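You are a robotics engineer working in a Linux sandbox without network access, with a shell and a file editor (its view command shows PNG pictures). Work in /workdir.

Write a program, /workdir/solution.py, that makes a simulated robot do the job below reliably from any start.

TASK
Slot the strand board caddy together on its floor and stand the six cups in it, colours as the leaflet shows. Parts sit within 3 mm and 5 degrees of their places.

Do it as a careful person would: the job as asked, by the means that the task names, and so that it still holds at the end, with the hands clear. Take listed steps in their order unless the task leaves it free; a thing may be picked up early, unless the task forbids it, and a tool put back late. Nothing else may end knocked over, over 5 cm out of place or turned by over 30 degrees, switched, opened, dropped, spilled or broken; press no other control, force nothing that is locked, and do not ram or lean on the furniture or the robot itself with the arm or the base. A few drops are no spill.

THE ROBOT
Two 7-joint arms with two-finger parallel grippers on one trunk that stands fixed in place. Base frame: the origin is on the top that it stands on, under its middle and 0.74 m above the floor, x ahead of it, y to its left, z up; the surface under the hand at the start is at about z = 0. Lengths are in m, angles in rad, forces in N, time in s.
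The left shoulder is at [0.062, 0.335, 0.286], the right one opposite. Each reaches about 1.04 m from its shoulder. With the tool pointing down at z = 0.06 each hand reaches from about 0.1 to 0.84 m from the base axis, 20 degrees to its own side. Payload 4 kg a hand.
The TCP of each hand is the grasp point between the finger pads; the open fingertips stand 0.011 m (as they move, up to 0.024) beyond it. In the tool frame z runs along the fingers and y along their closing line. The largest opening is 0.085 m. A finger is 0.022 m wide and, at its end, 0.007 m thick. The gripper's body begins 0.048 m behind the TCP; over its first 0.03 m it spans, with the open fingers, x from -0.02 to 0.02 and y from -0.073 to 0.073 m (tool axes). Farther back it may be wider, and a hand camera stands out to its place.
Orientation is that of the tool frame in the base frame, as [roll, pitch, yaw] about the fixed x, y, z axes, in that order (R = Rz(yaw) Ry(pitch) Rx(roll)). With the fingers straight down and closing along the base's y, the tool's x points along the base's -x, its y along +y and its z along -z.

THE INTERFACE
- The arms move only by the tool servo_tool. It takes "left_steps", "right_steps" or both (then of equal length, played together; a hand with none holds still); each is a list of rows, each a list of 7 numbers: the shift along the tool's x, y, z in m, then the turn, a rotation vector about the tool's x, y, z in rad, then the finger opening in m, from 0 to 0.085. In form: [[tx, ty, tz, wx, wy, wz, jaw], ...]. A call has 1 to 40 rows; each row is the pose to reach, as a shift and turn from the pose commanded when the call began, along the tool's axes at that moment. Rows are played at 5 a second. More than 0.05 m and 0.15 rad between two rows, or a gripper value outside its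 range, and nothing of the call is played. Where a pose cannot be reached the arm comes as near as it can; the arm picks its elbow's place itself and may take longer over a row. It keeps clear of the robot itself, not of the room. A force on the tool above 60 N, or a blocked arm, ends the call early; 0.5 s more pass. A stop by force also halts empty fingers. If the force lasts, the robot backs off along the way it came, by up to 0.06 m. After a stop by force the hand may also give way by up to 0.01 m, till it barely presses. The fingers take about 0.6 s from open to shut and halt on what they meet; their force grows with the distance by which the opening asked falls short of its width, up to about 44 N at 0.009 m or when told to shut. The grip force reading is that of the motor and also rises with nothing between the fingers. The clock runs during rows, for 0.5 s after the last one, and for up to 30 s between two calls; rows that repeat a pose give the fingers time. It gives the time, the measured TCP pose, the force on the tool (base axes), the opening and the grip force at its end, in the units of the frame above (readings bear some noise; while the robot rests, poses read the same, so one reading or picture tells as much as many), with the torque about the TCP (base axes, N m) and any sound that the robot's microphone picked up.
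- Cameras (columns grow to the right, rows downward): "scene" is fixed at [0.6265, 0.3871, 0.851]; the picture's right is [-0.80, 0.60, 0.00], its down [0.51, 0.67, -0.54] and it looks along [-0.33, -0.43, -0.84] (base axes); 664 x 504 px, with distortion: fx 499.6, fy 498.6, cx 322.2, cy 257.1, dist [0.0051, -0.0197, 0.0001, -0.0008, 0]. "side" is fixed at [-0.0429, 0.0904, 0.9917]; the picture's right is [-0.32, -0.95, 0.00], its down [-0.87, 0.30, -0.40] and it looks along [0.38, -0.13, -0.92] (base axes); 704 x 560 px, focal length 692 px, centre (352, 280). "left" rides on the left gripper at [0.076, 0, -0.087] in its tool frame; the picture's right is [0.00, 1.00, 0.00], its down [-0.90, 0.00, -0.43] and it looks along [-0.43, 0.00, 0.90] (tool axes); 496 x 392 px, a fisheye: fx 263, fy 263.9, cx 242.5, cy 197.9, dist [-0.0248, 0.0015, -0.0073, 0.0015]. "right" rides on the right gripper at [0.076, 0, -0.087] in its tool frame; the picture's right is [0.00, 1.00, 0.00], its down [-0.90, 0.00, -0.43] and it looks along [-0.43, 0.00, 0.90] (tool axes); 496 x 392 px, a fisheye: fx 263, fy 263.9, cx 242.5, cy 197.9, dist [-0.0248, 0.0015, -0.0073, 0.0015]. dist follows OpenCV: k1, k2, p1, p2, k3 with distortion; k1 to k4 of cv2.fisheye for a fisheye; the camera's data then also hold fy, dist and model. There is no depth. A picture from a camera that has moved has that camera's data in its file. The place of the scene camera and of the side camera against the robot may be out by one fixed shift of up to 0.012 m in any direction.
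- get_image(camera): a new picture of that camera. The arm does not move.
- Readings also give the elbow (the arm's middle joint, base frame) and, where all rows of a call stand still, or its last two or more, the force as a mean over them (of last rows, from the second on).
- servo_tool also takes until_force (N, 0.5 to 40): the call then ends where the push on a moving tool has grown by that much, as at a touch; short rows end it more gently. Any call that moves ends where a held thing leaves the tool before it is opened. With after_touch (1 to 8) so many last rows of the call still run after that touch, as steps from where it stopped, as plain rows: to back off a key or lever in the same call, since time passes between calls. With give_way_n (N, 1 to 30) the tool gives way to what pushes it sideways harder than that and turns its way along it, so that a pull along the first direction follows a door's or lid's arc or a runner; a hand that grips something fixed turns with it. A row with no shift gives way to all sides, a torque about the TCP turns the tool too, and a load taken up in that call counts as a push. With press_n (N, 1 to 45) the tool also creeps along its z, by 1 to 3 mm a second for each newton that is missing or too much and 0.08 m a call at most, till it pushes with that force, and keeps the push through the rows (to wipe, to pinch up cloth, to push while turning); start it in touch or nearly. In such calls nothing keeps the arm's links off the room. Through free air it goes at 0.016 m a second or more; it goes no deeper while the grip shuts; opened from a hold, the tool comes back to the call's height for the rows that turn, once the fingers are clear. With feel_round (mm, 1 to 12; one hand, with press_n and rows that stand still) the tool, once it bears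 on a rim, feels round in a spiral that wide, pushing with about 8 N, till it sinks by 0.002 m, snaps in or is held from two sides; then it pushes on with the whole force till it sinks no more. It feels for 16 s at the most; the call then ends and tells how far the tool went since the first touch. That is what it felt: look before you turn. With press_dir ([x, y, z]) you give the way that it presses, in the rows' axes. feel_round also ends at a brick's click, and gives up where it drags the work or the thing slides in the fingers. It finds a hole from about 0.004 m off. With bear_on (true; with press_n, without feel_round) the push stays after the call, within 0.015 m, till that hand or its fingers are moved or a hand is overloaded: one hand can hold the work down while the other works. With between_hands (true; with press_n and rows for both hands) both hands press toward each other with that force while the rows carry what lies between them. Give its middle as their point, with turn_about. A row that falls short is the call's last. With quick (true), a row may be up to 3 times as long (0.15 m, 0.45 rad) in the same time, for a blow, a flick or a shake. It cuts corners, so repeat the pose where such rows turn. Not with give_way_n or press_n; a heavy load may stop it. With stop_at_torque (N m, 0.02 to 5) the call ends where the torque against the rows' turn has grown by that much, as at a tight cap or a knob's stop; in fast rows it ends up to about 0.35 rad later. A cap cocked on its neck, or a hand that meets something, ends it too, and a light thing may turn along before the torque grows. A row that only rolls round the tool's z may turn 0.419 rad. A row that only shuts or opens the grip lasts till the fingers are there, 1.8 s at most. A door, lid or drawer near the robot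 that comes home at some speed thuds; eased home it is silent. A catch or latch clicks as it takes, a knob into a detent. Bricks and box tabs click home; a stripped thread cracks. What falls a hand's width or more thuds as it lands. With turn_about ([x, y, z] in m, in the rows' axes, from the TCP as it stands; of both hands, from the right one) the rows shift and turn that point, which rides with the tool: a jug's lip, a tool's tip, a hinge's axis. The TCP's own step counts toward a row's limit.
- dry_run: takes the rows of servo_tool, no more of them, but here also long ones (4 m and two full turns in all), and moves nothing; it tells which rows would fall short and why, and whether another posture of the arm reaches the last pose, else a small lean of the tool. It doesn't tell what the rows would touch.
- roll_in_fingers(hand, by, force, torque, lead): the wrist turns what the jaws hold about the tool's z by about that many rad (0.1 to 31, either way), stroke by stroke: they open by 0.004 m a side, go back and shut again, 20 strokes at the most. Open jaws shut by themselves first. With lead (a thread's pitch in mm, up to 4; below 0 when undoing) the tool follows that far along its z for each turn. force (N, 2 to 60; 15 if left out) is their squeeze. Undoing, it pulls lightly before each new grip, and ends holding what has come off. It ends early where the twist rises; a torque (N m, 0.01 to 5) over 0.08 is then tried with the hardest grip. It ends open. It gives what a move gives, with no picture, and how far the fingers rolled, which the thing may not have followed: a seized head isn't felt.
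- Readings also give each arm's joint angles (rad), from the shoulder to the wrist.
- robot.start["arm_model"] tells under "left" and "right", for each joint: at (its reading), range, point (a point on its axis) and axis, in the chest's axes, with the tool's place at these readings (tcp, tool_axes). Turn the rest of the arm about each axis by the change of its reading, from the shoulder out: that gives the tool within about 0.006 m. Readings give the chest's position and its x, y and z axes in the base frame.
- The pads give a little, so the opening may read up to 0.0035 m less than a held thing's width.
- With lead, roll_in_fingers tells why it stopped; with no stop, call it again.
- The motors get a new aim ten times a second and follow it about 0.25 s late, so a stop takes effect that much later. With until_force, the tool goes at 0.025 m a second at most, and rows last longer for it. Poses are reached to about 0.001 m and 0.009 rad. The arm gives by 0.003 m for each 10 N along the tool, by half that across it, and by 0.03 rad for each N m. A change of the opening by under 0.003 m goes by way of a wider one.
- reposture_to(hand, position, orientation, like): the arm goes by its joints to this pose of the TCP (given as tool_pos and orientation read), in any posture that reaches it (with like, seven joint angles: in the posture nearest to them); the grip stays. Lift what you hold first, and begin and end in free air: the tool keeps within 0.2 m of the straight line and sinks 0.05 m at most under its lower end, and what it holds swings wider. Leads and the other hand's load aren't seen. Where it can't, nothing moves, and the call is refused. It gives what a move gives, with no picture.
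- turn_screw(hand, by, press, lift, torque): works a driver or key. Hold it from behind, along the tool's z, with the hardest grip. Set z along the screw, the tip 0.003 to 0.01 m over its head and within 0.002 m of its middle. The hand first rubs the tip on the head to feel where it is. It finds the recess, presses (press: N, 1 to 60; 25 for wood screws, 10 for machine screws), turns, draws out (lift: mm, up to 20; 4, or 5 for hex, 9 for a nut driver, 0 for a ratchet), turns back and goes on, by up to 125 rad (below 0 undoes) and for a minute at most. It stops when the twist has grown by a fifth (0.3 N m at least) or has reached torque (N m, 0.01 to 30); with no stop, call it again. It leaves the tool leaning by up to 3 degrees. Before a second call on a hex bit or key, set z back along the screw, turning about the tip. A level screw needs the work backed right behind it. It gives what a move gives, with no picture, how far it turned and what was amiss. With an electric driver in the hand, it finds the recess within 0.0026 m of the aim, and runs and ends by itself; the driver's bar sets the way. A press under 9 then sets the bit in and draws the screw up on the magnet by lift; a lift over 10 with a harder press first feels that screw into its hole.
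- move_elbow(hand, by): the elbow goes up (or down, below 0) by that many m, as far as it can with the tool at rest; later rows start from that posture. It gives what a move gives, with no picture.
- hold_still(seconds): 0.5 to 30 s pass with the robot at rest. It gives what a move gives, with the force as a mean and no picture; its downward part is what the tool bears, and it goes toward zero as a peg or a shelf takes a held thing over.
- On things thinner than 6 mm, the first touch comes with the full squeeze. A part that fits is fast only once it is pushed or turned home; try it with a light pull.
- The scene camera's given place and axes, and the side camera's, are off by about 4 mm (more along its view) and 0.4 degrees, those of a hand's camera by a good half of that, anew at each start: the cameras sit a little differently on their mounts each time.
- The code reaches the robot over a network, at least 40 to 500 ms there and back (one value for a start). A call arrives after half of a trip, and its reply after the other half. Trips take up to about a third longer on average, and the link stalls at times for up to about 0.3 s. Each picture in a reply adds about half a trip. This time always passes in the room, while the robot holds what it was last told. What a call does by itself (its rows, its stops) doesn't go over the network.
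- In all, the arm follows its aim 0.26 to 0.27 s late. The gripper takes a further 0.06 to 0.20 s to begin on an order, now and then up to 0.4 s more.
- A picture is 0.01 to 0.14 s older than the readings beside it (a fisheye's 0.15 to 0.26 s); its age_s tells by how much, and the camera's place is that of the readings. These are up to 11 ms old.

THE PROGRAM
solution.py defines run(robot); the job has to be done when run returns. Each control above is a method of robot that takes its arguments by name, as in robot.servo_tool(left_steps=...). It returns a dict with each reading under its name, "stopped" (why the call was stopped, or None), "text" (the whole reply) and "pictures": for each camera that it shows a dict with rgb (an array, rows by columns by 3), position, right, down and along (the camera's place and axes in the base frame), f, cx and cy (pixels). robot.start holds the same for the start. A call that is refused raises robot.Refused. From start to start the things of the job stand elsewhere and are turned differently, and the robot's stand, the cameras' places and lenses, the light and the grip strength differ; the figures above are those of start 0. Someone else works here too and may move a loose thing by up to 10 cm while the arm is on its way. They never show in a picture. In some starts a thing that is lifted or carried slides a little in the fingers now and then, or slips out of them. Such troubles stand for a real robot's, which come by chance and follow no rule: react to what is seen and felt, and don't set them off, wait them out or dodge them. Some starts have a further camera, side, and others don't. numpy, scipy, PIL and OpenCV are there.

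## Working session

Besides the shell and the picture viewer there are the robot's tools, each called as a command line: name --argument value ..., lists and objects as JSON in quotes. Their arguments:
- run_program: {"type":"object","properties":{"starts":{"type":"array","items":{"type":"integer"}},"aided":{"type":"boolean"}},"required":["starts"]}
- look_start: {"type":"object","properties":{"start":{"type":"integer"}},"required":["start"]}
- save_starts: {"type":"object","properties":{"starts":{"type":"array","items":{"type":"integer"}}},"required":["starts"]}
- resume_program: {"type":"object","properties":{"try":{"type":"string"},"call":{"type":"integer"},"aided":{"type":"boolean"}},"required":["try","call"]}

Start 0 reads:
t: 0.0
left_tool_pos: [0.366, 0.0874, 0.3444]
left_orientation: [-3.141, 0.0, 3.141]
left_force: [0.6, 0.2, 0.4]
left_moment: [-0.07, 0.0, 0.03]
left_opening: 0.0852
left_grasp_force: 0.0
left_joint angles: [0.428, 0.206, -0.302, 1.517, 0.061, 1.428, 2.41]
left_elbow: [0.1366, 0.2995, 0.6989]
right_tool_pos: [0.4962, -0.321, 0.2608]
right_orientation: [-3.142, 0.0, -3.141]
right_force: [-0.2, 0.5, 0.0]
right_moment: [-0.01, 0.04, 0.01]
right_opening: 0.085
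right_grasp_force: 0.0
right_joint angles: [-0.737, 0.735, -1.389, 1.56, 0.726, 1.457, 2.45]
right_elbow: [0.2614, -0.5249, 0.6018]
chest position: [-0.0, -0.0001, 0.2857]
chest axes: [[1.0, 0.0, 0.0], [0.0, 1.0, 0.0], [0.0, 0.0, 1.0]]
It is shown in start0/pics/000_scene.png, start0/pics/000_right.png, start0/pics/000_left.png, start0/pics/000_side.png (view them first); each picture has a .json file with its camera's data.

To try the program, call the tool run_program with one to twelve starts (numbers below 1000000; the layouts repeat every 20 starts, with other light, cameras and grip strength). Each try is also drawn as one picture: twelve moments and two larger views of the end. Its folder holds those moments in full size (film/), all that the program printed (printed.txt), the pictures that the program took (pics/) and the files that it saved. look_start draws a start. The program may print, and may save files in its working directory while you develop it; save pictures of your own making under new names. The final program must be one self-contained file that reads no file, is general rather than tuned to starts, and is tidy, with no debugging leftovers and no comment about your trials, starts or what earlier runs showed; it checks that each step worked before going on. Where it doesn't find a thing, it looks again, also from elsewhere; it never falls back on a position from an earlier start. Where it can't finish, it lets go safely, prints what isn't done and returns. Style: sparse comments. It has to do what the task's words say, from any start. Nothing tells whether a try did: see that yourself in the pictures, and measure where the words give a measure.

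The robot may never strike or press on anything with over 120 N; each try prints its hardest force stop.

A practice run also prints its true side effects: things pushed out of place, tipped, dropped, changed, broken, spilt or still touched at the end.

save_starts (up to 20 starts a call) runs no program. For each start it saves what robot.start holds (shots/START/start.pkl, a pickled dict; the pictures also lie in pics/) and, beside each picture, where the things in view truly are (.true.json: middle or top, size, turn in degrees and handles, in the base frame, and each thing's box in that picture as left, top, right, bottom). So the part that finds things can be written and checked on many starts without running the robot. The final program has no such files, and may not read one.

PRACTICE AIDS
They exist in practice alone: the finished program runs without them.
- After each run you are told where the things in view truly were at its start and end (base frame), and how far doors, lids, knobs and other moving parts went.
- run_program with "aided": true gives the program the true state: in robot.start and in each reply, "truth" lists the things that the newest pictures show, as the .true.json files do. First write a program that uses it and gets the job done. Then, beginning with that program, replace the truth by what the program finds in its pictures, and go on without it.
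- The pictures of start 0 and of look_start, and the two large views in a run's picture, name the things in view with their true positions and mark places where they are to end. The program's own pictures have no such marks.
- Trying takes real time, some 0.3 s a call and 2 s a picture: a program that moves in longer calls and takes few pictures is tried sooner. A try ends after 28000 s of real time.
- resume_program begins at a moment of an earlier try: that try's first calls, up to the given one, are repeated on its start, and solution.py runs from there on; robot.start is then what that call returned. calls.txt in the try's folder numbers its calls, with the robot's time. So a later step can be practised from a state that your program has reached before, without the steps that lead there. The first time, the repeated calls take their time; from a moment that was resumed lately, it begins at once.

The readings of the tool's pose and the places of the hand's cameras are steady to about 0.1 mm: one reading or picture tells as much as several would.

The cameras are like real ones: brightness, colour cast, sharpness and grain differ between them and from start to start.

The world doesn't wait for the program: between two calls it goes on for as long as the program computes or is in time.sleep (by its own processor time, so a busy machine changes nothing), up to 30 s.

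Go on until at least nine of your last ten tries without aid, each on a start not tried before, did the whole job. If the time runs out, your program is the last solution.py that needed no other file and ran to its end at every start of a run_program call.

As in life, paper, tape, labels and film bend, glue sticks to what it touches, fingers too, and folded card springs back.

```bash
cd /workdir; ls -laR . | head -50; for f in start0/pics/*.json; do echo $f; cat $f; echo; done; nproc; free -g; python3 -c "import sys, numpy, scipy, cv2, PIL; print(sys.version, numpy.__version__, scipy.__version__, cv2.__version__, PIL.__version__)"; pip list 2>/dev/null
```

```text
.:
total 16
drwxr-xr-x  4 agent agent 4096 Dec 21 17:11 .
drwxr-xr-x 22 root  root  4096 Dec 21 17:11 ..
drwxr-xr-x  2 agent agent 4096 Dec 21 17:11 pics
drwxr-xr-x  3 agent agent 4096 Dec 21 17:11 start0

./pics:
total 8
drwxr-xr-x 2 agent agent 4096 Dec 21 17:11 .
drwxr-xr-x 4 agent agent 4096 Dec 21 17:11 ..

./start0:
total 12
drwxr-xr-x 3 agent agent 4096 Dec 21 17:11 .
drwxr-xr-x 4 agent agent 4096 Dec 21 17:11 ..
drwxr-xr-x 2 agent agent 4096 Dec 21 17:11 pics

./start0/pics:
total 1648
drwxr-xr-x 2 agent agent   4096 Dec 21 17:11 .
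drwxr-xr-x 3 agent agent   4096 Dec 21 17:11 ..
-rw-r--r-- 1 agent agent    274 Jan  1  1970 000_left.json
-rw-r--r-- 1 agent agent 274493 Jan  1  1970 000_left.png
-rw-r--r-- 1 agent agent    271 Jan  1  1970 000_right.json
-rw-r--r-- 1 agent agent 285928 Jan  1  1970 000_right.png
-rw-r--r-- 1 agent agent    274 Jan  1  1970 000_scene.json
-rw-r--r-- 1 agent agent 512309 Jan  1  1970 000_scene.png
-rw-r--r-- 1 agent agent    197 Jan  1  1970 000_side.json
-rw-r--r-- 1 agent agent 579687 Jan  1  1970 000_side.png
start0/pics/000_left.json
{"position": [0.2901, 0.0874, 0.4314], "right": [-0.0004, 1.0, -0.0016], "down": [0.9028, 0.0011, 0.4302], "along": [0.4302, -0.0013, -0.9028], "f": 263.0, "cx": 242.5, "cy": 197.9, "fy": 263.9, "dist": [-0.0248, 0.0015, -0.0073, 0.0015], "model": "fisheye", "age_s": 0.243}
start0/pics/000_right.json
{"position": [0.4201, -0.3211, 0.3478], "right": [0.0, 1.0, -0.0017], "down": [0.9027, 0.0006, 0.4302], "along": [0.4302, -0.0015, -0.9027], "f": 263.0, "cx": 242.5, "cy": 197.9, "fy": 263.9, "dist": [-0.0248, 0.0015, -0.0073, 0.0015], "model": "fisheye", "age_s": 0.206}
start0/pics/000_scene.json
{"position": [0.6265, 0.3871, 0.851], "right": [-0.7979, 0.6028, 0.0], "down": [0.5064, 0.6702, -0.5426], "along": [-0.3271, -0.4329, -0.84], "f": 499.6, "cx": 322.2, "cy": 257.1, "fy": 498.6, "dist": [0.0051, -0.0197, 0.0001, -0.0008, 0], "model": "radial", "age_s": 0.024}
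start0/pics/000_side.json
{"position": [-0.0429, 0.0904, 0.9917], "right": [-0.324, -0.9461, 0.0], "down": [-0.8678, 0.2971, -0.3984], "along": [0.3769, -0.129, -0.9172], "f": 692.5, "cx": 352.0, "cy": 280.0, "age_s": 0.03}
2
               total        used        free      shared  buff/cache   available
Mem:               3           0           3           0           0           3
Swap:              0           0           0
3.13.15 (main, Aug  5 2026, 12:25:43) [GCC 15.3.0] 2.3.5 1.16.1 4.12.0 12.3.0
```

View /workdir/start0/pics/000_scene.png

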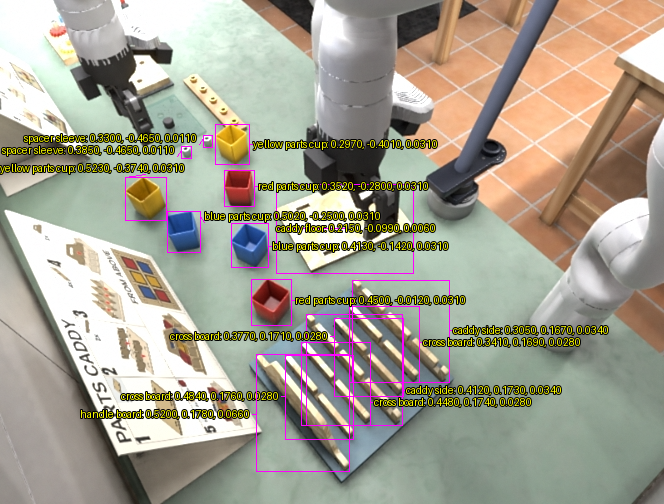

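View /workdir/start0/pics/000_side.png

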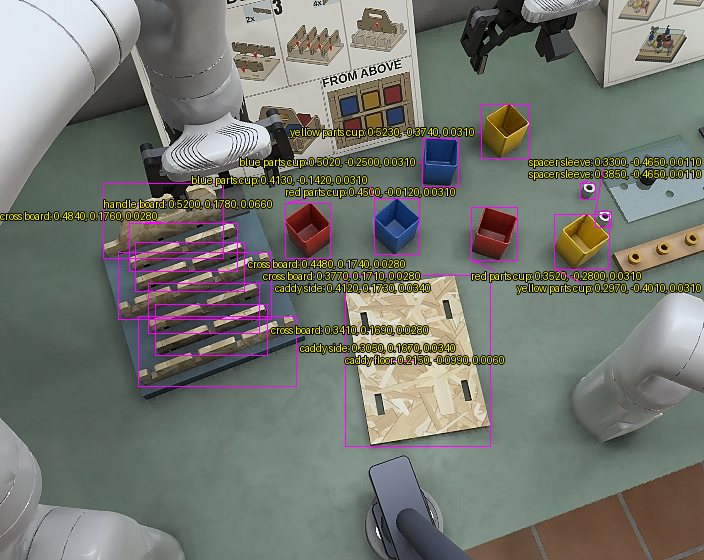

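View /workdir/start0/pics/000_left.png

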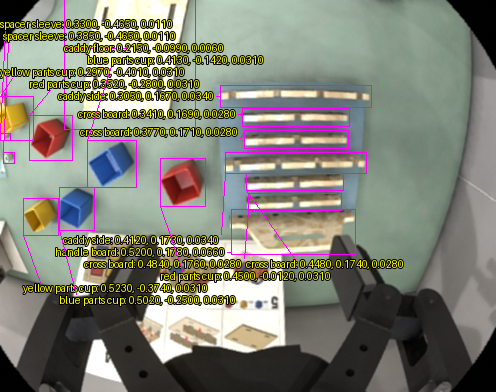

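View /workdir/start0/pics/000_right.png

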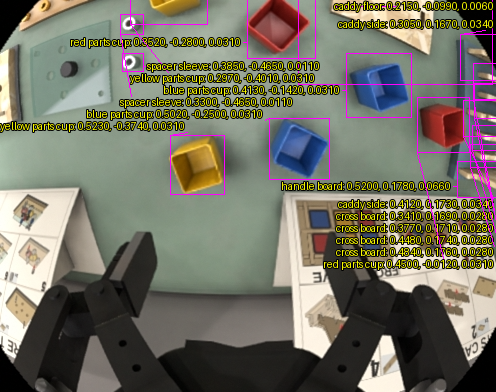

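save_starts --starts '[0,1,2,3,4,5,6,7,8,9,10,11,12,13,14,15,16,17,18,19]'

```text
shots/0: start.pkl, pics/000_scene.true.json, pics/000_right.true.json, pics/000_left.true.json, pics/000_side.true.json
shots/1: start.pkl, pics/000_scene.true.json, pics/000_right.true.json, pics/000_left.true.json, pics/000_side.true.json
shots/2: start.pkl, pics/000_scene.true.json, pics/000_right.true.json, pics/000_left.true.json, pics/000_side.true.json
shots/3: start.pkl, pics/000_scene.true.json, pics/000_right.true.json, pics/000_left.true.json, pics/000_side.true.json
shots/4: start.pkl, pics/000_scene.true.json, pics/000_right.true.json, pics/000_left.true.json, pics/000_side.true.json
shots/5: start.pkl, pics/000_scene.true.json, pics/000_right.true.json, pics/000_left.true.json, pics/000_side.true.json
shots/6: start.pkl, pics/000_scene.true.json, pics/000_right.true.json, pics/000_left.true.json, pics/000_side.true.json
shots/7: start.pkl, pics/000_scene.true.json, pics/000_right.true.json, pics/000_left.true.json, pics/000_side.true.json
shots/8: start.pkl, pics/000_scene.true.json, pics/000_right.true.json, pics/000_left.true.json, pics/000_side.true.json
shots/9: start.pkl, pics/000_scene.true.json, pics/000_right.true.json, pics/000_left.true.json, pics/000_side.true.json
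shots/10: start.pkl, pics/000_scene.true.json, pics/000_right.true.json, pics/000_left.true.json, pics/000_side.true.json
shots/11: start.pkl, pics/000_scene.true.json, pics/000_right.true.json, pics/000_left.true.json, pics/000_side.true.json
shots/12: start.pkl, pics/000_scene.true.json, pics/000_right.true.json, pics/000_left.true.json, pics/000_side.true.json
shots/13: start.pkl, pics/000_scene.true.json, pics/000_right.true.json, pics/000_left.true.json, pics/000_side.true.json
shots/14: start.pkl, pics/000_scene.true.json, pics/000_right.true.json, pics/000_left.true.json, pics/000_side.true.json
shots/15: start.pkl, pics/000_scene.true.json, pics/000_right.true.json, pics/000_left.true.json, pics/000_side.true.json
shots/16: start.pkl, pics/000_scene.true.json, pics/000_right.true.json, pics/000_left.true.json, pics/000_side.true.json
shots/17: start.pkl, pics/000_scene.true.json, pics/000_right.true.json, pics/000_left.true.json, pics/000_side.true.json
shots/18: start.pkl, pics/000_scene.true.json, pics/000_right.true.json, pics/000_left.true.json, pics/000_side.true.json
shots/19: start.pkl, pics/000_scene.true.json, pics/000_right.true.json, pics/000_left.true.json, pics/000_side.true.json
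```

```bash
cd /workdir; ls -R shots/0; cat shots/0/pics/000_scene.true.json; echo; python3 -c "
import pickle
d=pickle.load(open('shots/0/start.pkl','rb'))
for k,v in d.items():
    if k=='pictures':
        for c,p in v.items():
            print(c,{kk:(vv if kk!='rgb' else vv.shape) for kk,vv in p.items()})
    else: print(k,':',v)
"
```

```text
shots/0:
pics
start.pkl

shots/0/pics:
000_left.json
000_left.png
000_left.true.json
000_right.json
000_right.png
000_right.true.json
000_scene.json
000_scene.png
000_scene.true.json
000_side.json
000_side.png
000_side.true.json
{"time_s": 0.0, "things": [{"name": "caddy floor", "centre": [0.215, -0.099, 0.006], "size": [0.234, 0.17, 0.012], "yaw": -10.0, "tilt": 0, "foot_top_z": [0.0, 0.012], "box": [276, 184, 413, 273]}, {"name": "caddy side", "centre": [0.305, 0.167, 0.034], "size": [0.226, 0.009, 0.055], "yaw": -87.0, "tilt": 0, "foot_top_z": [0.006, 0.061], "box": [352, 280, 449, 382]}, {"name": "caddy side", "centre": [0.412, 0.173, 0.034], "size": [0.226, 0.009, 0.055], "yaw": -87.0, "tilt": 0, "foot_top_z": [0.006, 0.061], "box": [306, 314, 402, 425]}, {"name": "cross board", "centre": [0.341, 0.169, 0.028], "size": [0.163, 0.009, 0.044], "yaw": -87.0, "tilt": 0, "foot_top_z": [0.006, 0.05], "box": [349, 306, 419, 382]}, {"name": "cross board", "centre": [0.377, 0.171, 0.028], "size": [0.163, 0.009, 0.044], "yaw": -87.0, "tilt": 0, "foot_top_z": [0.006, 0.05], "box": [334, 318, 403, 396]}, {"name": "cross board", "centre": [0.448, 0.174, 0.028], "size": [0.163, 0.009, 0.044], "yaw": -87.0, "tilt": 0, "foot_top_z": [0.006, 0.05], "box": [301, 342, 370, 425]}, {"name": "cross board", "centre": [0.484, 0.176, 0.028], "size": [0.163, 0.009, 0.044], "yaw": -87.0, "tilt": 0, "foot_top_z": [0.006, 0.05], "box": [285, 355, 353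, 439]}, {"name": "handle board", "centre": [0.52, 0.178, 0.066], "size": [0.226, 0.009, 0.12], "yaw": -87.0, "tilt": 0, "foot_top_z": [0.006, 0.126], "box": [256, 354, 349, 471]}, {"name": "red parts cup", "centre": [0.45, -0.012, 0.031], "size": [0.052, 0.052, 0.062], "yaw": -160.0, "tilt": 0, "foot_top_z": [0.0, 0.062], "box": [251, 279, 291, 325]}, {"name": "red parts cup", "centre": [0.352, -0.28, 0.031], "size": [0.052, 0.052, 0.062], "yaw": -129.0, "tilt": 0, "foot_top_z": [0.0, 0.062], "box": [224, 170, 254, 206]}, {"name": "yellow parts cup", "centre": [0.523, -0.374, 0.031], "size": [0.052, 0.052, 0.062], "yaw": -163.0, "tilt": 0, "foot_top_z": [0.0, 0.062], "box": [125, 177, 166, 220]}, {"name": "yellow parts cup", "centre": [0.297, -0.401, 0.031], "size": [0.052, 0.052, 0.062], "yaw": -74.0, "tilt": 0, "foot_top_z": [0.0, 0.062], "box": [215, 124, 249, 164]}, {"name": "blue parts cup", "centre": [0.502, -0.25, 0.031], "size": [0.052, 0.052, 0.062], "yaw": 157.0, "tilt": 0, "foot_top_z": [0.0, 0.062], "box": [167, 211, 200, 252]}, {"name": "blue parts cup", "centre": [0.413, -0.142, 0.031], "size": [0.052, 0.052, 0.062], "yaw": -156.0, "tilt": 0, "foot_top_z": [0.0, 0.062], "box": [231, 223, 268, 267]}, {"name": "spacer sleeve", "centre": [0.385, -0.465, 0.011], "size": [0.018, 0.018, 0.022], "yaw": -90.0, "tilt": 0, "foot_top_z": [0.0, 0.022], "box": [181, 146, 191, 158]}, {"name": "spacer sleeve", "centre": [0.33, -0.465, 0.011], "size": [0.018, 0.018, 0.022], "yaw": -90.0, "tilt": 0, "foot_top_z": [0.0, 0.022], "box": [203, 135, 212, 147]}]}
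stopped : None
text : t: 0.0
left_tool_pos: [0.366, 0.0874, 0.3444]
left_orientation: [-3.141, 0.0, 3.141]
left_force: [0.6, 0.2, 0.4]
left_moment: [-0.07, 0.0, 0.03]
left_opening: 0.0852
left_grasp_force: 0.0
left_joint angles: [0.428, 0.206, -0.302, 1.517, 0.061, 1.428, 2.41]
left_elbow: [0.1366, 0.2995, 0.6989]
right_tool_pos: [0.4962, -0.321, 0.2608]
right_orientation: [-3.142, 0.0, -3.141]
right_force: [-0.2, 0.5, 0.0]
right_moment: [-0.01, 0.04, 0.01]
right_opening: 0.085
right_grasp_force: 0.0
right_joint angles: [-0.737, 0.735, -1.389, 1.56, 0.726, 1.457, 2.45]
right_elbow: [0.2614, -0.5249, 0.6018]
chest position: [-0.0, -0.0001, 0.2857]
chest axes: [[1.0, 0.0, 0.0], [0.0, 1.0, 0.0], [0.0, 0.0, 1.0]]
t : 0.0
left_tool_pos : [0.366, 0.0874, 0.3444]
left_orientation : [-3.141, 0.0, 3.141]
left_force : [0.6, 0.2, 0.4]
left_moment : [-0.07, 0.0, 0.03]
left_opening : 0.0852
left_grasp_force : 0.0
left_joint angles : [0.428, 0.206, -0.302, 1.517, 0.061, 1.428, 2.41]
left_elbow : [0.1366, 0.2995, 0.6989]
right_tool_pos : [0.4962, -0.321, 0.2608]
right_orientation : [-3.142, 0.0, -3.141]
right_force : [-0.2, 0.5, 0.0]
right_moment : [-0.01, 0.04, 0.01]
right_opening : 0.085
right_grasp_force : 0.0
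right_joint angles : [-0.737, 0.735, -1.389, 1.56, 0.726, 1.457, 2.45]
right_elbow : [0.2614, -0.5249, 0.6018]
chest position : [-0.0, -0.0001, 0.2857]
chest axes : [[1.0, 0.0, 0.0], [0.0, 1.0, 0.0], [0.0, 0.0, 1.0]]
scene {'position': array([0.6265, 0.3871, 0.851 ]), 'right': array([-0.7979,  0.6028,  0.    ]), 'down': array([ 0.5064,  0.6702, -0.5426]), 'along': array([-0.3271, -0.4329, -0.84  ]), 'f': 499.6, 'cx': 322.2, 'cy': 257.1, 'fy': 498.6, 'dist': array([ 0.0051, -0.0197,  0.0001, -0.0008,  0.    ]), 'model': 'radial', 'age_s': 0.024, 'rgb': (504, 664, 3)}
right {'position': array([ 0.4201, -0.3211,  0.3478]), 'right': array([ 0.    ,  1.    , -0.0017]), 'down': array([9.027e-01, 6.000e-04, 4.302e-01]), 'along': array([ 0.4302, -0.0015, -0.9027]), 'f': 263.0, 'cx': 242.5, 'cy': 197.9, 'fy': 263.9, 'dist': array([-0.0248,  0.0015, -0.0073,  0.0015]), 'model': 'fisheye', 'age_s': 0.206, 'rgb': (392, 496, 3)}
left {'position': array([0.2901, 0.0874, 0.4314]), 'right': array([-4.0e-04,  1.0e+00, -1.6e-03]), 'down': array([0.9028, 0.0011, 0.4302]), 'along': array([ 0.4302, -0.0013, -0.9028]), 'f': 263.0, 'cx': 242.5, 'cy': 197.9, 'fy': 263.9, 'dist': array([-0.0248,  0.0015, -0.0073,  0.0015]), 'model': 'fisheye', 'age_s': 0.243, 'rgb': (392, 496, 3)}
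side {'position': array([-0.0429,  0.0904,  0.9917]), 'right': array([-0.324 , -0.9461,  0.    ]), 'down': array([-0.8678,  0.2971, -0.3984]), 'along': array([ 0.3769, -0.129 , -0.9172]), 'f': 692.5, 'cx': 352.0, 'cy': 280.0, 'age_s': 0.03, 'rgb': (560, 704, 3)}
arm_model : {'left': {'at': [0.42673, 0.2056, -0.30247, 1.51687, 0.06144, 1.42838, 2.4096], 'range': [[-3.05433, 3.05433], [-2.19911, 2.19911], [-3.05433, 3.05433], [0.03491, 2.53073], [-3.05433, 3.05433], [-2.04204, 2.04204], [-3.05433, 3.05433]], 'point': [[0.06, 0.33, -0.1283], [0.0622, 0.3349, 0.0], [0.104, 0.3229, 0.206], [0.1388, 0.3004, 0.4123], [0.2881, 0.1577, 0.3831], [0.366, 0.0875, 0.3681], [0.3659, 0.0874, 0.2007]], 'axis': [[0.0, 0.0, -1.0], [0.4139, 0.9103, 0.0], [0.1858, -0.0845, 0.9789], [0.6606, 0.7483, -0.0608], [0.7363, -0.6616, -0.1419], [0.6683, 0.7439, 0.0], [0.0001, 0.0, -1.0]], 'slides': [False, False, False, False, False, False, False], 'tcp': [0.3659, 0.0874, 0.0586], 'tool_axes': [[-1.0, -0.0001, -0.0001], [-0.0001, 1.0, 0.0], [0.0001, 0.0, -1.0]]}, 'right': {'at': [-0.7367, 0.73531, -1.38893, 1.56032, 0.72641, 1.45718, 2.44992], 'range': [[-3.05433, 3.05433], [-2.19911, 2.19911], [-3.05433, 3.05433], [0.03491, 2.53073], [-3.05433, 3.05433], [-2.04204, 2.04204], [-3.05433, 3.05433]], 'point': [[0.06, -0.33, -0.1283], [0.0564, -0.334, 0.0], [0.1566, -0.4335, 0.156], [0.2585, -0.5244, 0.3163], [0.4153, -0.3883, 0.2968], [0.4963, -0.3211, 0.2848], [0.4962, -0.321, 0.1173]], 'axis': [[0.0, 0.0, 1.0], [0.6719, 0.7407, 0.0], [-0.4969, 0.4507, -0.7416], [-0.4187, 0.6239, 0.6598], [-0.7652, -0.6337, 0.1136], [-0.6378, 0.7702, -0.0001], [0.0, 0.0001, 1.0]], 'slides': [False, False, False, False, False, False, False], 'tcp': [0.4962, -0.321, -0.0247], 'tool_axes': [[-1.0, 0.0, 0.0], [0.0, 1.0, -0.0001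], [0.0, -0.0001, -1.0]]}}
```

```bash
cd /workdir; mkdir -p v; cat > show_truth.py <<'E'
import json,glob,pickle
for s in range(20):
    d=pickle.load(open(f'shots/{s}/start.pkl','rb'))
    print('==',s,d['left_tool_pos'],d['left_orientation'],d['right_tool_pos'],d['right_orientation'],d['chest position'],list(d['pictures']))
    print('  scene',d['pictures']['scene']['position'],d['pictures']['scene']['f'],d['pictures']['scene']['rgb'].shape,'hand',d['pictures']['left']['f'],d['pictures']['left']['rgb'].shape,d['pictures']['left'].get('model'), 'side', d['pictures']['side']['position'])
    seen={}
    for f in glob.glob(f'shots/{s}/pics/*.true.json'):
        for t in json.load(open(f))['things']:
            seen[(t['name'],tuple(t['centre']))]=t
    for k,t in sorted(seen.items()):
        if 'cup' in k[0]: continue
        if s>3 and ('cross' in k[0] or 'sleeve' in k[0]): continue
        print('    ',t['name'],t['centre'],t['size'],t['yaw'])
    print('    cups',[(k[0][0],k[1][:2]) for k in seen if 'cup' in k[0]])
E
python3 show_truth.py
```

```text
== 0 [0.366, 0.0874, 0.3444] [-3.141, 0.0, 3.141] [0.4962, -0.321, 0.2608] [-3.142, 0.0, -3.141] [-0.0, -0.0001, 0.2857] ['scene', 'right', 'left', 'side']
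  scene [0.6265 0.3871 0.851 ] 499.6 (504, 664, 3) hand 263.0 (392, 496, 3) fisheye side [-0.0429  0.0904  0.9917]
     caddy floor [0.215, -0.099, 0.006] [0.234, 0.17, 0.012] -10.0
     caddy side [0.305, 0.167, 0.034] [0.226, 0.009, 0.055] -87.0
     caddy side [0.412, 0.173, 0.034] [0.226, 0.009, 0.055] -87.0
     cross board [0.341, 0.169, 0.028] [0.163, 0.009, 0.044] -87.0
     cross board [0.377, 0.171, 0.028] [0.163, 0.009, 0.044] -87.0
     cross board [0.448, 0.174, 0.028] [0.163, 0.009, 0.044] -87.0
     cross board [0.484, 0.176, 0.028] [0.163, 0.009, 0.044] -87.0
     handle board [0.52, 0.178, 0.066] [0.226, 0.009, 0.12] -87.0
     spacer sleeve [0.33, -0.465, 0.011] [0.018, 0.018, 0.022] -90.0
     spacer sleeve [0.385, -0.465, 0.011] [0.018, 0.018, 0.022] -90.0
    cups [('r', (0.45, -0.012)), ('r', (0.352, -0.28)), ('y', (0.523, -0.374)), ('y', (0.297, -0.401)), ('b', (0.502, -0.25)), ('b', (0.413, -0.142))]
== 1 [0.4252, 0.1746, 0.2709] [-3.142, 0.0, 3.141] [0.4243, -0.1771, 0.3327] [3.14, 0.002, 3.14] [0.0, 0.0, 0.2858] ['scene', 'right', 'left', 'side']
  scene [ 0.2317 -0.779   0.7319] 541.1 (504, 664, 3) hand 263.0 (392, 496, 3) fisheye side [-0.005   0.1111  1.065 ]
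     caddy floor [0.375, -0.048, 0.006] [0.234, 0.17, 0.012] 79.0
     caddy leaflet [0.61, -0.074, 0.133] [0.42, 0.193, 0.265] -91.0
     caddy side [0.249, 0.245, 0.034] [0.226, 0.009, 0.055] -94.0
     caddy side [0.357, 0.238, 0.034] [0.226, 0.009, 0.055] -94.0
     cross board [0.285, 0.243, 0.028] [0.163, 0.009, 0.044] -94.0
     cross board [0.321, 0.24, 0.028] [0.163, 0.009, 0.044] -94.0
     cross board [0.393, 0.235, 0.028] [0.163, 0.009, 0.044] -94.0
     cross board [0.429, 0.233, 0.028] [0.163, 0.009, 0.044] -94.0
     handle board [0.465, 0.23, 0.066] [0.226, 0.009, 0.12] -94.0
     slotted board holder [0.357, 0.238, 0.011] [0.244, 0.252, 0.022] -94.0
    cups [('r', (0.437, -0.41)), ('r', (0.127, -0.116)), ('y', (0.301, -0.227)), ('y', (0.251, -0.356)), ('b', (0.44, -0.292)), ('b', (0.136, -0.248))]
== 2 [0.5352, 0.0934, 0.2897] [3.141, 0.0, -3.141] [0.4775, -0.3299, 0.3069] [-3.142, 0.002, -3.141] [0.0, -0.0, 0.2858] ['scene', 'right', 'left', 'side']
  scene [ 0.287  -1.1826  0.8525] 694.4 (504, 664, 3) hand 263.0 (392, 496, 3) fisheye side [0.0379 0.1037 1.0194]
     caddy floor [0.315, -0.15, 0.006] [0.234, 0.17, 0.012] -90.0
     caddy leaflet [0.598, -0.088, 0.133] [0.42, 0.193, 0.265] -92.0
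     caddy side [0.159, 0.162, 0.034] [0.226, 0.009, 0.055] -87.0
     caddy side [0.267, 0.168, 0.034] [0.226, 0.009, 0.055] -87.0
     cross board [0.195, 0.164, 0.028] [0.163, 0.009, 0.044] -87.0
     cross board [0.231, 0.166, 0.028] [0.163, 0.009, 0.044] -87.0
     cross board [0.303, 0.171, 0.028] [0.163, 0.009, 0.044] -87.0
     cross board [0.339, 0.173, 0.028] [0.163, 0.009, 0.044] -87.0
     handle board [0.375, 0.175, 0.066] [0.226, 0.009, 0.12] -87.0
     slotted board holder [0.267, 0.168, 0.011] [0.244, 0.252, 0.022] -87.0
    cups [('r', (0.171, -0.203)), ('r', (0.254, -0.382)), ('y', (0.405, -0.523)), ('y', (0.268, -0.463)), ('b', (0.444, -0.218)), ('b', (0.457, -0.37))]
== 3 [0.543, 0.0161, 0.2966] [-3.141, 0.0, -3.14] [0.371, -0.5055, 0.324] [-3.141, 0.0, 3.142] [0.0, 0.0001, 0.2858] ['scene', 'right', 'left', 'side']
  scene [-0.1413  0.2985  0.7992] 503.5 (504, 664, 3) hand 263.0 (392, 496, 3) fisheye side [ 0.1653 -0.1824  1.0464]
     caddy floor [0.415, -0.224, 0.006] [0.234, 0.17, 0.012] -17.0
     caddy side [0.148, 0.127, 0.034] [0.226, 0.009, 0.055] -106.0
     caddy side [0.252, 0.098, 0.034] [0.226, 0.009, 0.055] -106.0
     cross board [0.183, 0.117, 0.028] [0.163, 0.009, 0.044] -106.0
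     cross board [0.217, 0.107, 0.028] [0.163, 0.009, 0.044] -106.0
     cross board [0.286, 0.088, 0.028] [0.163, 0.009, 0.044] -106.0
     cross board [0.321, 0.078, 0.028] [0.163, 0.009, 0.044] -106.0
     handle board [0.356, 0.068, 0.066] [0.226, 0.009, 0.12] -106.0
     spacer sleeve [0.33, -0.615, 0.011] [0.018, 0.018, 0.022] -90.0
     spacer sleeve [0.385, -0.615, 0.011] [0.018, 0.018, 0.022] -90.0
    cups [('r', (0.209, -0.11)), ('r', (0.231, -0.394)), ('y', (0.352, -0.422)), ('y', (0.285, -0.517)), ('b', (0.467, -0.387)), ('b', (0.376, -0.538))]
== 4 [0.4564, 0.0561, 0.2589] [-3.141, 0.0, -3.141] [0.3547, -0.2925, 0.3376] [3.141, 0.0, 3.142] [-0.0001, 0.0, 0.2859] ['scene', 'right', 'left', 'side']
  scene [-0.3531 -0.9627  0.8302] 694.4 (504, 664, 3) hand 263.0 (392, 496, 3) fisheye side [0.1292 0.0819 1.0171]
     caddy floor [0.339, -0.183, 0.006] [0.234, 0.17, 0.012] -103.0
     caddy leaflet [0.67, -0.192, 0.133] [0.42, 0.193, 0.265] -91.0
     caddy side [0.244, 0.091, 0.034] [0.226, 0.009, 0.055] -73.0
     caddy side [0.347, 0.123, 0.034] [0.226, 0.009, 0.055] -73.0
     handle board [0.45, 0.156, 0.066] [0.226, 0.009, 0.12] -73.0
     slotted board holder [0.347, 0.123, 0.011] [0.244, 0.252, 0.022] -73.0
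    cups [('r', (0.288, -0.53)), ('r', (0.581, -0.464)), ('y', (0.093, -0.188)), ('y', (0.161, -0.392)), ('b', (0.48, -0.375)), ('b', (0.323, -0.429))]
== 5 [0.4159, 0.1961, 0.309] [-3.141, 0.0, 3.142] [0.424, -0.178, 0.3176] [3.14, 0.002, 3.14] [-0.0, -0.0001, 0.2858] ['scene', 'right', 'left', 'side']
  scene [ 0.247  -0.7319  0.6431] 596.0 (504, 664, 3) hand 263.0 (392, 496, 3) fisheye side [ 0.0643 -0.0208  1.0541]
     caddy floor [0.338, 0.013, 0.006] [0.234, 0.17, 0.012] -95.0
     caddy leaflet [0.625, -0.003, 0.133] [0.42, 0.193, 0.265] -82.0
     caddy side [0.206, 0.332, 0.034] [0.226, 0.009, 0.055] -103.0
     caddy side [0.311, 0.307, 0.034] [0.226, 0.009, 0.055] -103.0
     handle board [0.416, 0.282, 0.066] [0.226, 0.009, 0.12] -103.0
     slotted board holder [0.311, 0.307, 0.011] [0.244, 0.252, 0.022] -103.0
    cups [('r', (0.157, -0.057)), ('r', (0.428, -0.327)), ('y', (0.538, -0.316)), ('y', (0.334, -0.267)), ('b', (0.437, -0.213)), ('b', (0.225, -0.218))]
== 6 [0.5415, 0.046, 0.3409] [3.142, 0.0, 3.142] [0.4948, -0.4609, 0.3353] [-3.141, 0.002, 3.142] [-0.0001, 0.0, 0.2858] ['scene', 'right', 'left', 'side']
  scene [ 0.2099 -0.9066  0.6043] 562.2 (504, 664, 3) hand 263.0 (392, 496, 3) fisheye side [-0.3487 -1.3974  1.0333]
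     caddy floor [0.203, -0.154, 0.006] [0.234, 0.17, 0.012] 100.0
     caddy leaflet [0.563, -0.11, 0.133] [0.42, 0.193, 0.265] -90.0
     caddy side [0.15, 0.16, 0.034] [0.226, 0.009, 0.055] -82.0
     caddy side [0.257, 0.175, 0.034] [0.226, 0.009, 0.055] -82.0
     handle board [0.364, 0.189, 0.066] [0.226, 0.009, 0.12] -82.0
    cups [('r', (0.302, -0.361)), ('r', (0.268, -0.497)), ('y', (0.177, -0.446)), ('y', (0.175, -0.34)), ('b', (0.374, -0.196)), ('b', (0.429, -0.496))]
== 7 [0.5433, 0.0028, 0.2876] [3.141, 0.0, -3.142] [0.4227, -0.4629, 0.3227] [3.141, 0.0, 3.141] [-0.0, -0.0002, 0.2859] ['scene', 'right', 'left', 'side']
  scene [-0.0333  0.2459  0.9172] 560.7 (504, 664, 3) hand 263.0 (392, 496, 3) fisheye side [ 0.2702 -0.4596  1.3992]
     caddy floor [0.327, -0.161, 0.006] [0.234, 0.17, 0.012] -20.0
     caddy leaflet [0.679, -0.19, 0.133] [0.42, 0.193, 0.265] -89.0
     caddy side [0.271, 0.106, 0.034] [0.226, 0.009, 0.055] -82.0
     caddy side [0.378, 0.122, 0.034] [0.226, 0.009, 0.055] -82.0
     handle board [0.485, 0.137, 0.066] [0.226, 0.009, 0.12] -82.0
     slotted board holder [0.378, 0.122, 0.011] [0.244, 0.252, 0.022] -82.0
    cups [('r', (0.196, -0.375)), ('r', (0.359, -0.428)), ('y', (0.413, -0.338)), ('y', (0.381, -0.525)), ('b', (0.515, -0.358)), ('b', (0.08, -0.49))]
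== 8 [0.4381, 0.1389, 0.2669] [3.141, 0.0, -3.141] [0.433, -0.1553, 0.2565] [-3.14, 0.002, 3.14] [0.0001, 0.0002, 0.2858] ['scene', 'right', 'left', 'side']
  scene [ 0.2989 -0.648   0.7479] 535.7 (504, 664, 3) hand 263.0 (392, 496, 3) fisheye side [ 0.0634 -0.057   1.0349]
     caddy floor [0.386, -0.038, 0.006] [0.234, 0.17, 0.012] 86.0
     caddy leaflet [0.636, 0.078, 0.133] [0.42, 0.193, 0.265] -87.0
     caddy side [0.241, 0.257, 0.034] [0.226, 0.009, 0.055] -69.0
     caddy side [0.342, 0.296, 0.034] [0.226, 0.009, 0.055] -69.0
     handle board [0.443, 0.334, 0.066] [0.226, 0.009, 0.12] -69.0
     slotted board holder [0.342, 0.296, 0.011] [0.244, 0.252, 0.022] -69.0
    cups [('r', (0.534, -0.29)), ('r', (0.401, -0.332)), ('y', (0.2, 0.014)), ('y', (0.053, -0.17)), ('b', (0.429, -0.239)), ('b', (0.096, -0.03))]
== 9 [0.4327, 0.156, 0.247] [-3.142, 0.0, -3.141] [0.4364, -0.1451, 0.3218] [-3.142, 0.0, 3.142] [-0.0, 0.0, 0.2857] ['scene', 'right', 'left', 'side']
  scene [-0.8486 -1.3348  1.4577] 694.4 (504, 664, 3) hand 263.0 (392, 496, 3) fisheye side [-0.0813  0.1374  0.9988]
     caddy floor [0.233, -0.027, 0.006] [0.234, 0.17, 0.012] -88.0
     caddy leaflet [0.568, 0.02, 0.133] [0.42, 0.193, 0.265] -92.0
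     caddy side [0.19, 0.288, 0.034] [0.226, 0.009, 0.055] -91.0
     caddy side [0.298, 0.287, 0.034] [0.226, 0.009, 0.055] -91.0
     handle board [0.406, 0.286, 0.066] [0.226, 0.009, 0.12] -91.0
     slotted board holder [0.298, 0.287, 0.011] [0.244, 0.252, 0.022] -91.0
    cups [('r', (0.041, -0.119)), ('r', (0.336, -0.216)), ('y', (0.394, -0.012)), ('y', (0.441, -0.389)), ('b', (0.491, -0.241)), ('b', (0.212, -0.247))]
== 10 [0.4397, 0.1347, 0.2675] [3.141, 0.0, 3.14] [0.4123, -0.2036, 0.3427] [3.141, 0.0, 3.141] [0.0, 0.0001, 0.2859] ['scene', 'right', 'left', 'side']
  scene [-0.0988  0.3301  0.8757] 612.8 (504, 664, 3) hand 263.0 (392, 496, 3) fisheye side [0.6365 0.2434 1.3552]
     caddy floor [0.341, -0.124, 0.006] [0.234, 0.17, 0.012] -100.0
     caddy leaflet [0.672, -0.035, 0.133] [0.42, 0.193, 0.265] -89.0
     caddy side [0.268, 0.234, 0.034] [0.226, 0.009, 0.055] -109.0
     caddy side [0.37, 0.199, 0.034] [0.226, 0.009, 0.055] -109.0
     handle board [0.472, 0.163, 0.066] [0.226, 0.009, 0.12] -109.0
     slotted board holder [0.37, 0.199, 0.011] [0.244, 0.252, 0.022] -109.0
    cups [('r', (0.096, -0.201)), ('r', (0.558, -0.308)), ('y', (0.449, -0.373)), ('y', (0.526, -0.469)), ('b', (0.509, -0.227)), ('b', (0.321, -0.324))]
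== 11 [0.4973, 0.2194, 0.2408] [3.141, 0.0, -3.141] [0.4315, -0.1586, 0.3201] [-3.142, 0.0, 3.141] [-0.0001, 0.0002, 0.2858] ['scene', 'right', 'left', 'side']
  scene [ 0.35   -1.0156  0.8378] 694.4 (504, 664, 3) hand 263.0 (392, 496, 3) fisheye side [0.1257 0.1513 1.0398]
     caddy floor [0.388, 0.0, 0.006] [0.234, 0.17, 0.012] 9.0
     caddy leaflet [0.657, 0.039, 0.133] [0.42, 0.193, 0.265] -87.0
     caddy side [0.195, 0.297, 0.034] [0.226, 0.009, 0.055] -100.0
     caddy side [0.301, 0.279, 0.034] [0.226, 0.009, 0.055] -100.0
     handle board [0.408, 0.26, 0.066] [0.226, 0.009, 0.12] -100.0
     slotted board holder [0.301, 0.279, 0.011] [0.244, 0.252, 0.022] -100.0
    cups [('r', (0.202, -0.08)), ('r', (0.287, -0.162)), ('y', (0.367, -0.319)), ('y', (0.405, -0.227)), ('b', (0.577, -0.291)), ('b', (0.257, -0.26))]
== 12 [0.5428, -0.0253, 0.294] [3.141, 0.0, 3.14] [0.4108, -0.6177, 0.3117] [3.141, 0.0, -3.142] [-0.0, 0.0, 0.2859] ['scene', 'right', 'left', 'side']
  scene [ 0.2662 -0.9404  0.7151] 558.2 (504, 664, 3) hand 263.0 (392, 496, 3) fisheye side [0.0368 0.0603 1.0563]
     caddy floor [0.157, -0.149, 0.006] [0.234, 0.17, 0.012] 178.0
     caddy leaflet [0.568, -0.115, 0.133] [0.42, 0.193, 0.265] -92.0
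     caddy side [0.148, 0.085, 0.034] [0.226, 0.009, 0.055] -75.0
     caddy side [0.252, 0.113, 0.034] [0.226, 0.009, 0.055] -75.0
     handle board [0.357, 0.141, 0.066] [0.226, 0.009, 0.12] -75.0
    cups [('r', (0.39, -0.15)), ('r', (0.411, -0.38)), ('y', (0.165, -0.344)), ('y', (0.38, -0.55)), ('b', (0.174, -0.447)), ('b', (0.275, -0.361))]
== 13 [0.4359, 0.1463, 0.3182] [3.142, 0.0, -3.141] [0.5252, -0.2383, 0.276] [3.141, 0.0, -3.142] [-0.0, 0.0, 0.2858] ['scene', 'right', 'left', 'side']
  scene [ 0.2891 -0.7656  0.6848] 555.1 (504, 664, 3) hand 263.0 (392, 496, 3) fisheye side [0.0562 0.1283 1.0395]
     caddy floor [0.374, -0.137, 0.006] [0.234, 0.17, 0.012] -94.0
     caddy leaflet [0.673, -0.082, 0.133] [0.42, 0.193, 0.265] -88.0
     caddy side [0.253, 0.17, 0.034] [0.226, 0.009, 0.055] -68.0
     caddy side [0.353, 0.21, 0.034] [0.226, 0.009, 0.055] -68.0
     handle board [0.453, 0.251, 0.066] [0.226, 0.009, 0.12] -68.0
     slotted board holder [0.353, 0.21, 0.011] [0.244, 0.252, 0.022] -68.0
    cups [('r', (0.226, -0.081)), ('r', (0.19, -0.311)), ('y', (0.518, -0.373)), ('y', (0.432, -0.352)), ('b', (0.511, -0.104)), ('b', (0.29, -0.349))]
== 14 [0.3866, 0.4317, 0.3385] [-3.141, 0.0, 3.141] [0.3753, 0.0266, 0.2549] [3.142, 0.0, 3.142] [-0.0001, 0.0001, 0.286] ['scene', 'right', 'left', 'side']
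  scene [-0.1261 -0.3648  0.6518] 676.7 (504, 664, 3) hand 263.0 (392, 496, 3) fisheye side [0.1297 0.2954 1.1019]
     caddy floor [0.418, 0.239, 0.006] [0.234, 0.17, 0.012] -177.0
     caddy side [0.152, 0.629, 0.034] [0.226, 0.009, 0.055] -117.0
     caddy side [0.248, 0.58, 0.034] [0.226, 0.009, 0.055] -117.0
     handle board [0.345, 0.532, 0.066] [0.226, 0.009, 0.12] -117.0
    cups [('r', (0.063, 0.123)), ('r', (0.209, 0.022)), ('y', (0.562, -0.028)), ('y', (0.471, 0.038)), ('b', (0.239, 0.107)), ('b', (0.211, 0.23))]
== 15 [0.4461, 0.1116, 0.2732] [3.142, 0.0, 3.14] [0.4806, -0.2544, 0.3174] [3.141, 0.002, 3.14] [0.0, -0.0001, 0.2859] ['scene', 'right', 'left', 'side']
  scene [ 0.4396 -0.7217  0.6629] 516.9 (504, 664, 3) hand 263.0 (392, 496, 3) fisheye side [ 0.01   -0.1846  0.977 ]
     caddy floor [0.354, -0.094, 0.006] [0.234, 0.17, 0.012] -91.0
     caddy leaflet [0.664, -0.122, 0.133] [0.42, 0.193, 0.265] -92.0
     caddy side [0.225, 0.262, 0.034] [0.226, 0.009, 0.055] -109.0
     caddy side [0.327, 0.226, 0.034] [0.226, 0.009, 0.055] -109.0
     handle board [0.428, 0.19, 0.066] [0.226, 0.009, 0.12] -109.0
     slotted board holder [0.327, 0.226, 0.011] [0.244, 0.252, 0.022] -109.0
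    cups [('r', (0.164, -0.114)), ('r', (0.44, -0.305)), ('y', (0.353, -0.267)), ('y', (0.385, -0.399)), ('b', (0.495, -0.144)), ('b', (0.204, -0.345))]
== 16 [0.4487, 0.1, 0.2619] [3.141, 0.0, -3.142] [0.4889, -0.2377, 0.2673] [3.141, 0.002, 3.14] [0.0001, 0.0002, 0.2857] ['scene', 'right', 'left', 'side']
  scene [-0.6469 -1.6874  1.4802] 694.4 (504, 664, 3) hand 263.0 (392, 496, 3) fisheye side [-0.0481  0.216   1.0565]
     caddy floor [0.3, -0.071, 0.006] [0.234, 0.17, 0.012] -167.0
     caddy leaflet [0.562, -0.034, 0.133] [0.42, 0.193, 0.265] -88.0
     caddy side [0.171, 0.23, 0.034] [0.226, 0.009, 0.055] -104.0
     caddy side [0.276, 0.204, 0.034] [0.226, 0.009, 0.055] -104.0
     handle board [0.381, 0.178, 0.066] [0.226, 0.009, 0.12] -104.0
     slotted board holder [0.276, 0.204, 0.011] [0.244, 0.252, 0.022] -104.0
    cups [('r', (0.487, -0.376)), ('r', (0.005, -0.212)), ('y', (0.399, -0.244)), ('y', (0.41, -0.5)), ('b', (0.276, -0.264)), ('b', (0.079, -0.106))]
== 17 [0.4732, 0.2672, 0.2755] [3.142, 0.0, 3.141] [0.4325, -0.156, 0.3304] [3.142, 0.0, 3.141] [-0.0001, 0.0, 0.2858] ['scene', 'right', 'left', 'side']
  scene [ 0.4823 -1.3713  1.0454] 694.4 (504, 664, 3) hand 263.0 (392, 496, 3) fisheye side [-0.0405  0.0564  1.0246]
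     caddy floor [0.33, -0.015, 0.006] [0.234, 0.17, 0.012] 59.0
     caddy leaflet [0.667, 0.071, 0.133] [0.42, 0.193, 0.265] -91.0
     caddy side [0.262, 0.365, 0.034] [0.226, 0.009, 0.055] -108.0
     caddy side [0.364, 0.332, 0.034] [0.226, 0.009, 0.055] -108.0
     handle board [0.467, 0.298, 0.066] [0.226, 0.009, 0.12] -108.0
     slotted board holder [0.364, 0.332, 0.011] [0.244, 0.252, 0.022] -108.0
    cups [('r', (0.21, -0.328)), ('r', (0.295, -0.348)), ('y', (0.373, -0.211)), ('y', (0.512, -0.011)), ('b', (0.55, -0.234)), ('b', (0.512, -0.357))]
== 18 [0.3734, -0.0453, 0.2633] [3.141, 0.0, -3.142] [0.4087, -0.4565, 0.305] [-3.141, 0.0, -3.141] [-0.0001, -0.0, 0.2858] ['scene', 'right', 'left', 'side']
  scene [0.6585 0.2221 0.8064] 537.0 (504, 664, 3) hand 263.0 (392, 496, 3) fisheye side [ 0.0691 -0.6527  0.8533]
     caddy floor [0.395, -0.218, 0.006] [0.234, 0.17, 0.012] -98.0
     caddy side [0.178, 0.07, 0.034] [0.226, 0.009, 0.055] -91.0
     caddy side [0.286, 0.068, 0.034] [0.226, 0.009, 0.055] -91.0
     handle board [0.394, 0.066, 0.066] [0.226, 0.009, 0.12] -91.0
     slotted board holder [0.286, 0.068, 0.011] [0.244, 0.252, 0.022] -91.0
    cups [('r', (0.202, -0.333)), ('r', (0.21, -0.42)), ('y', (0.329, -0.51)), ('y', (0.532, -0.456)), ('b', (0.441, -0.429)), ('b', (0.095, -0.45))]
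== 19 [0.5386, 0.0733, 0.3059] [3.142, 0.0, 3.141] [0.4692, -0.4158, 0.2425] [3.14, 0.0, 3.14] [0.0002, -0.0001, 0.2857] ['scene', 'right', 'left', 'side']
  scene [-0.5585 -0.8525  1.5182] 694.4 (504, 664, 3) hand 263.0 (392, 496, 3) fisheye side [ 0.0375 -0.0618  1.0995]
     caddy floor [0.255, -0.114, 0.006] [0.234, 0.17, 0.012] -90.0
     caddy leaflet [0.567, -0.092, 0.133] [0.42, 0.193, 0.265] -93.0
     caddy side [0.157, 0.185, 0.034] [0.226, 0.009, 0.055] -100.0
     caddy side [0.263, 0.166, 0.034] [0.226, 0.009, 0.055] -100.0
     handle board [0.37, 0.148, 0.066] [0.226, 0.009, 0.12] -100.0
    cups [('r', (0.288, -0.417)), ('r', (0.063, -0.195)), ('y', (0.495, -0.389)), ('y', (0.401, -0.55)), ('b', (0.385, -0.314)), ('b', (0.197, -0.33))]
```

```bash
cd /workdir; python3 -c "
import cv2,numpy as np
for cam in ['scene','side']:
  for g in range(4):
    ims=[cv2.resize(cv2.imread(f'shots/{s}/pics/000_{cam}.png'),(664,504)) for s in range(g*6,min(20,g*6+6))]
    while len(ims)<6: ims.append(np.zeros_like(ims[0]))
    cv2.imwrite(f'v/{cam}_{g}.png',np.vstack([np.hstack(ims[:3]),np.hstack(ims[3:])]))
"
```

```text
(no output)
```

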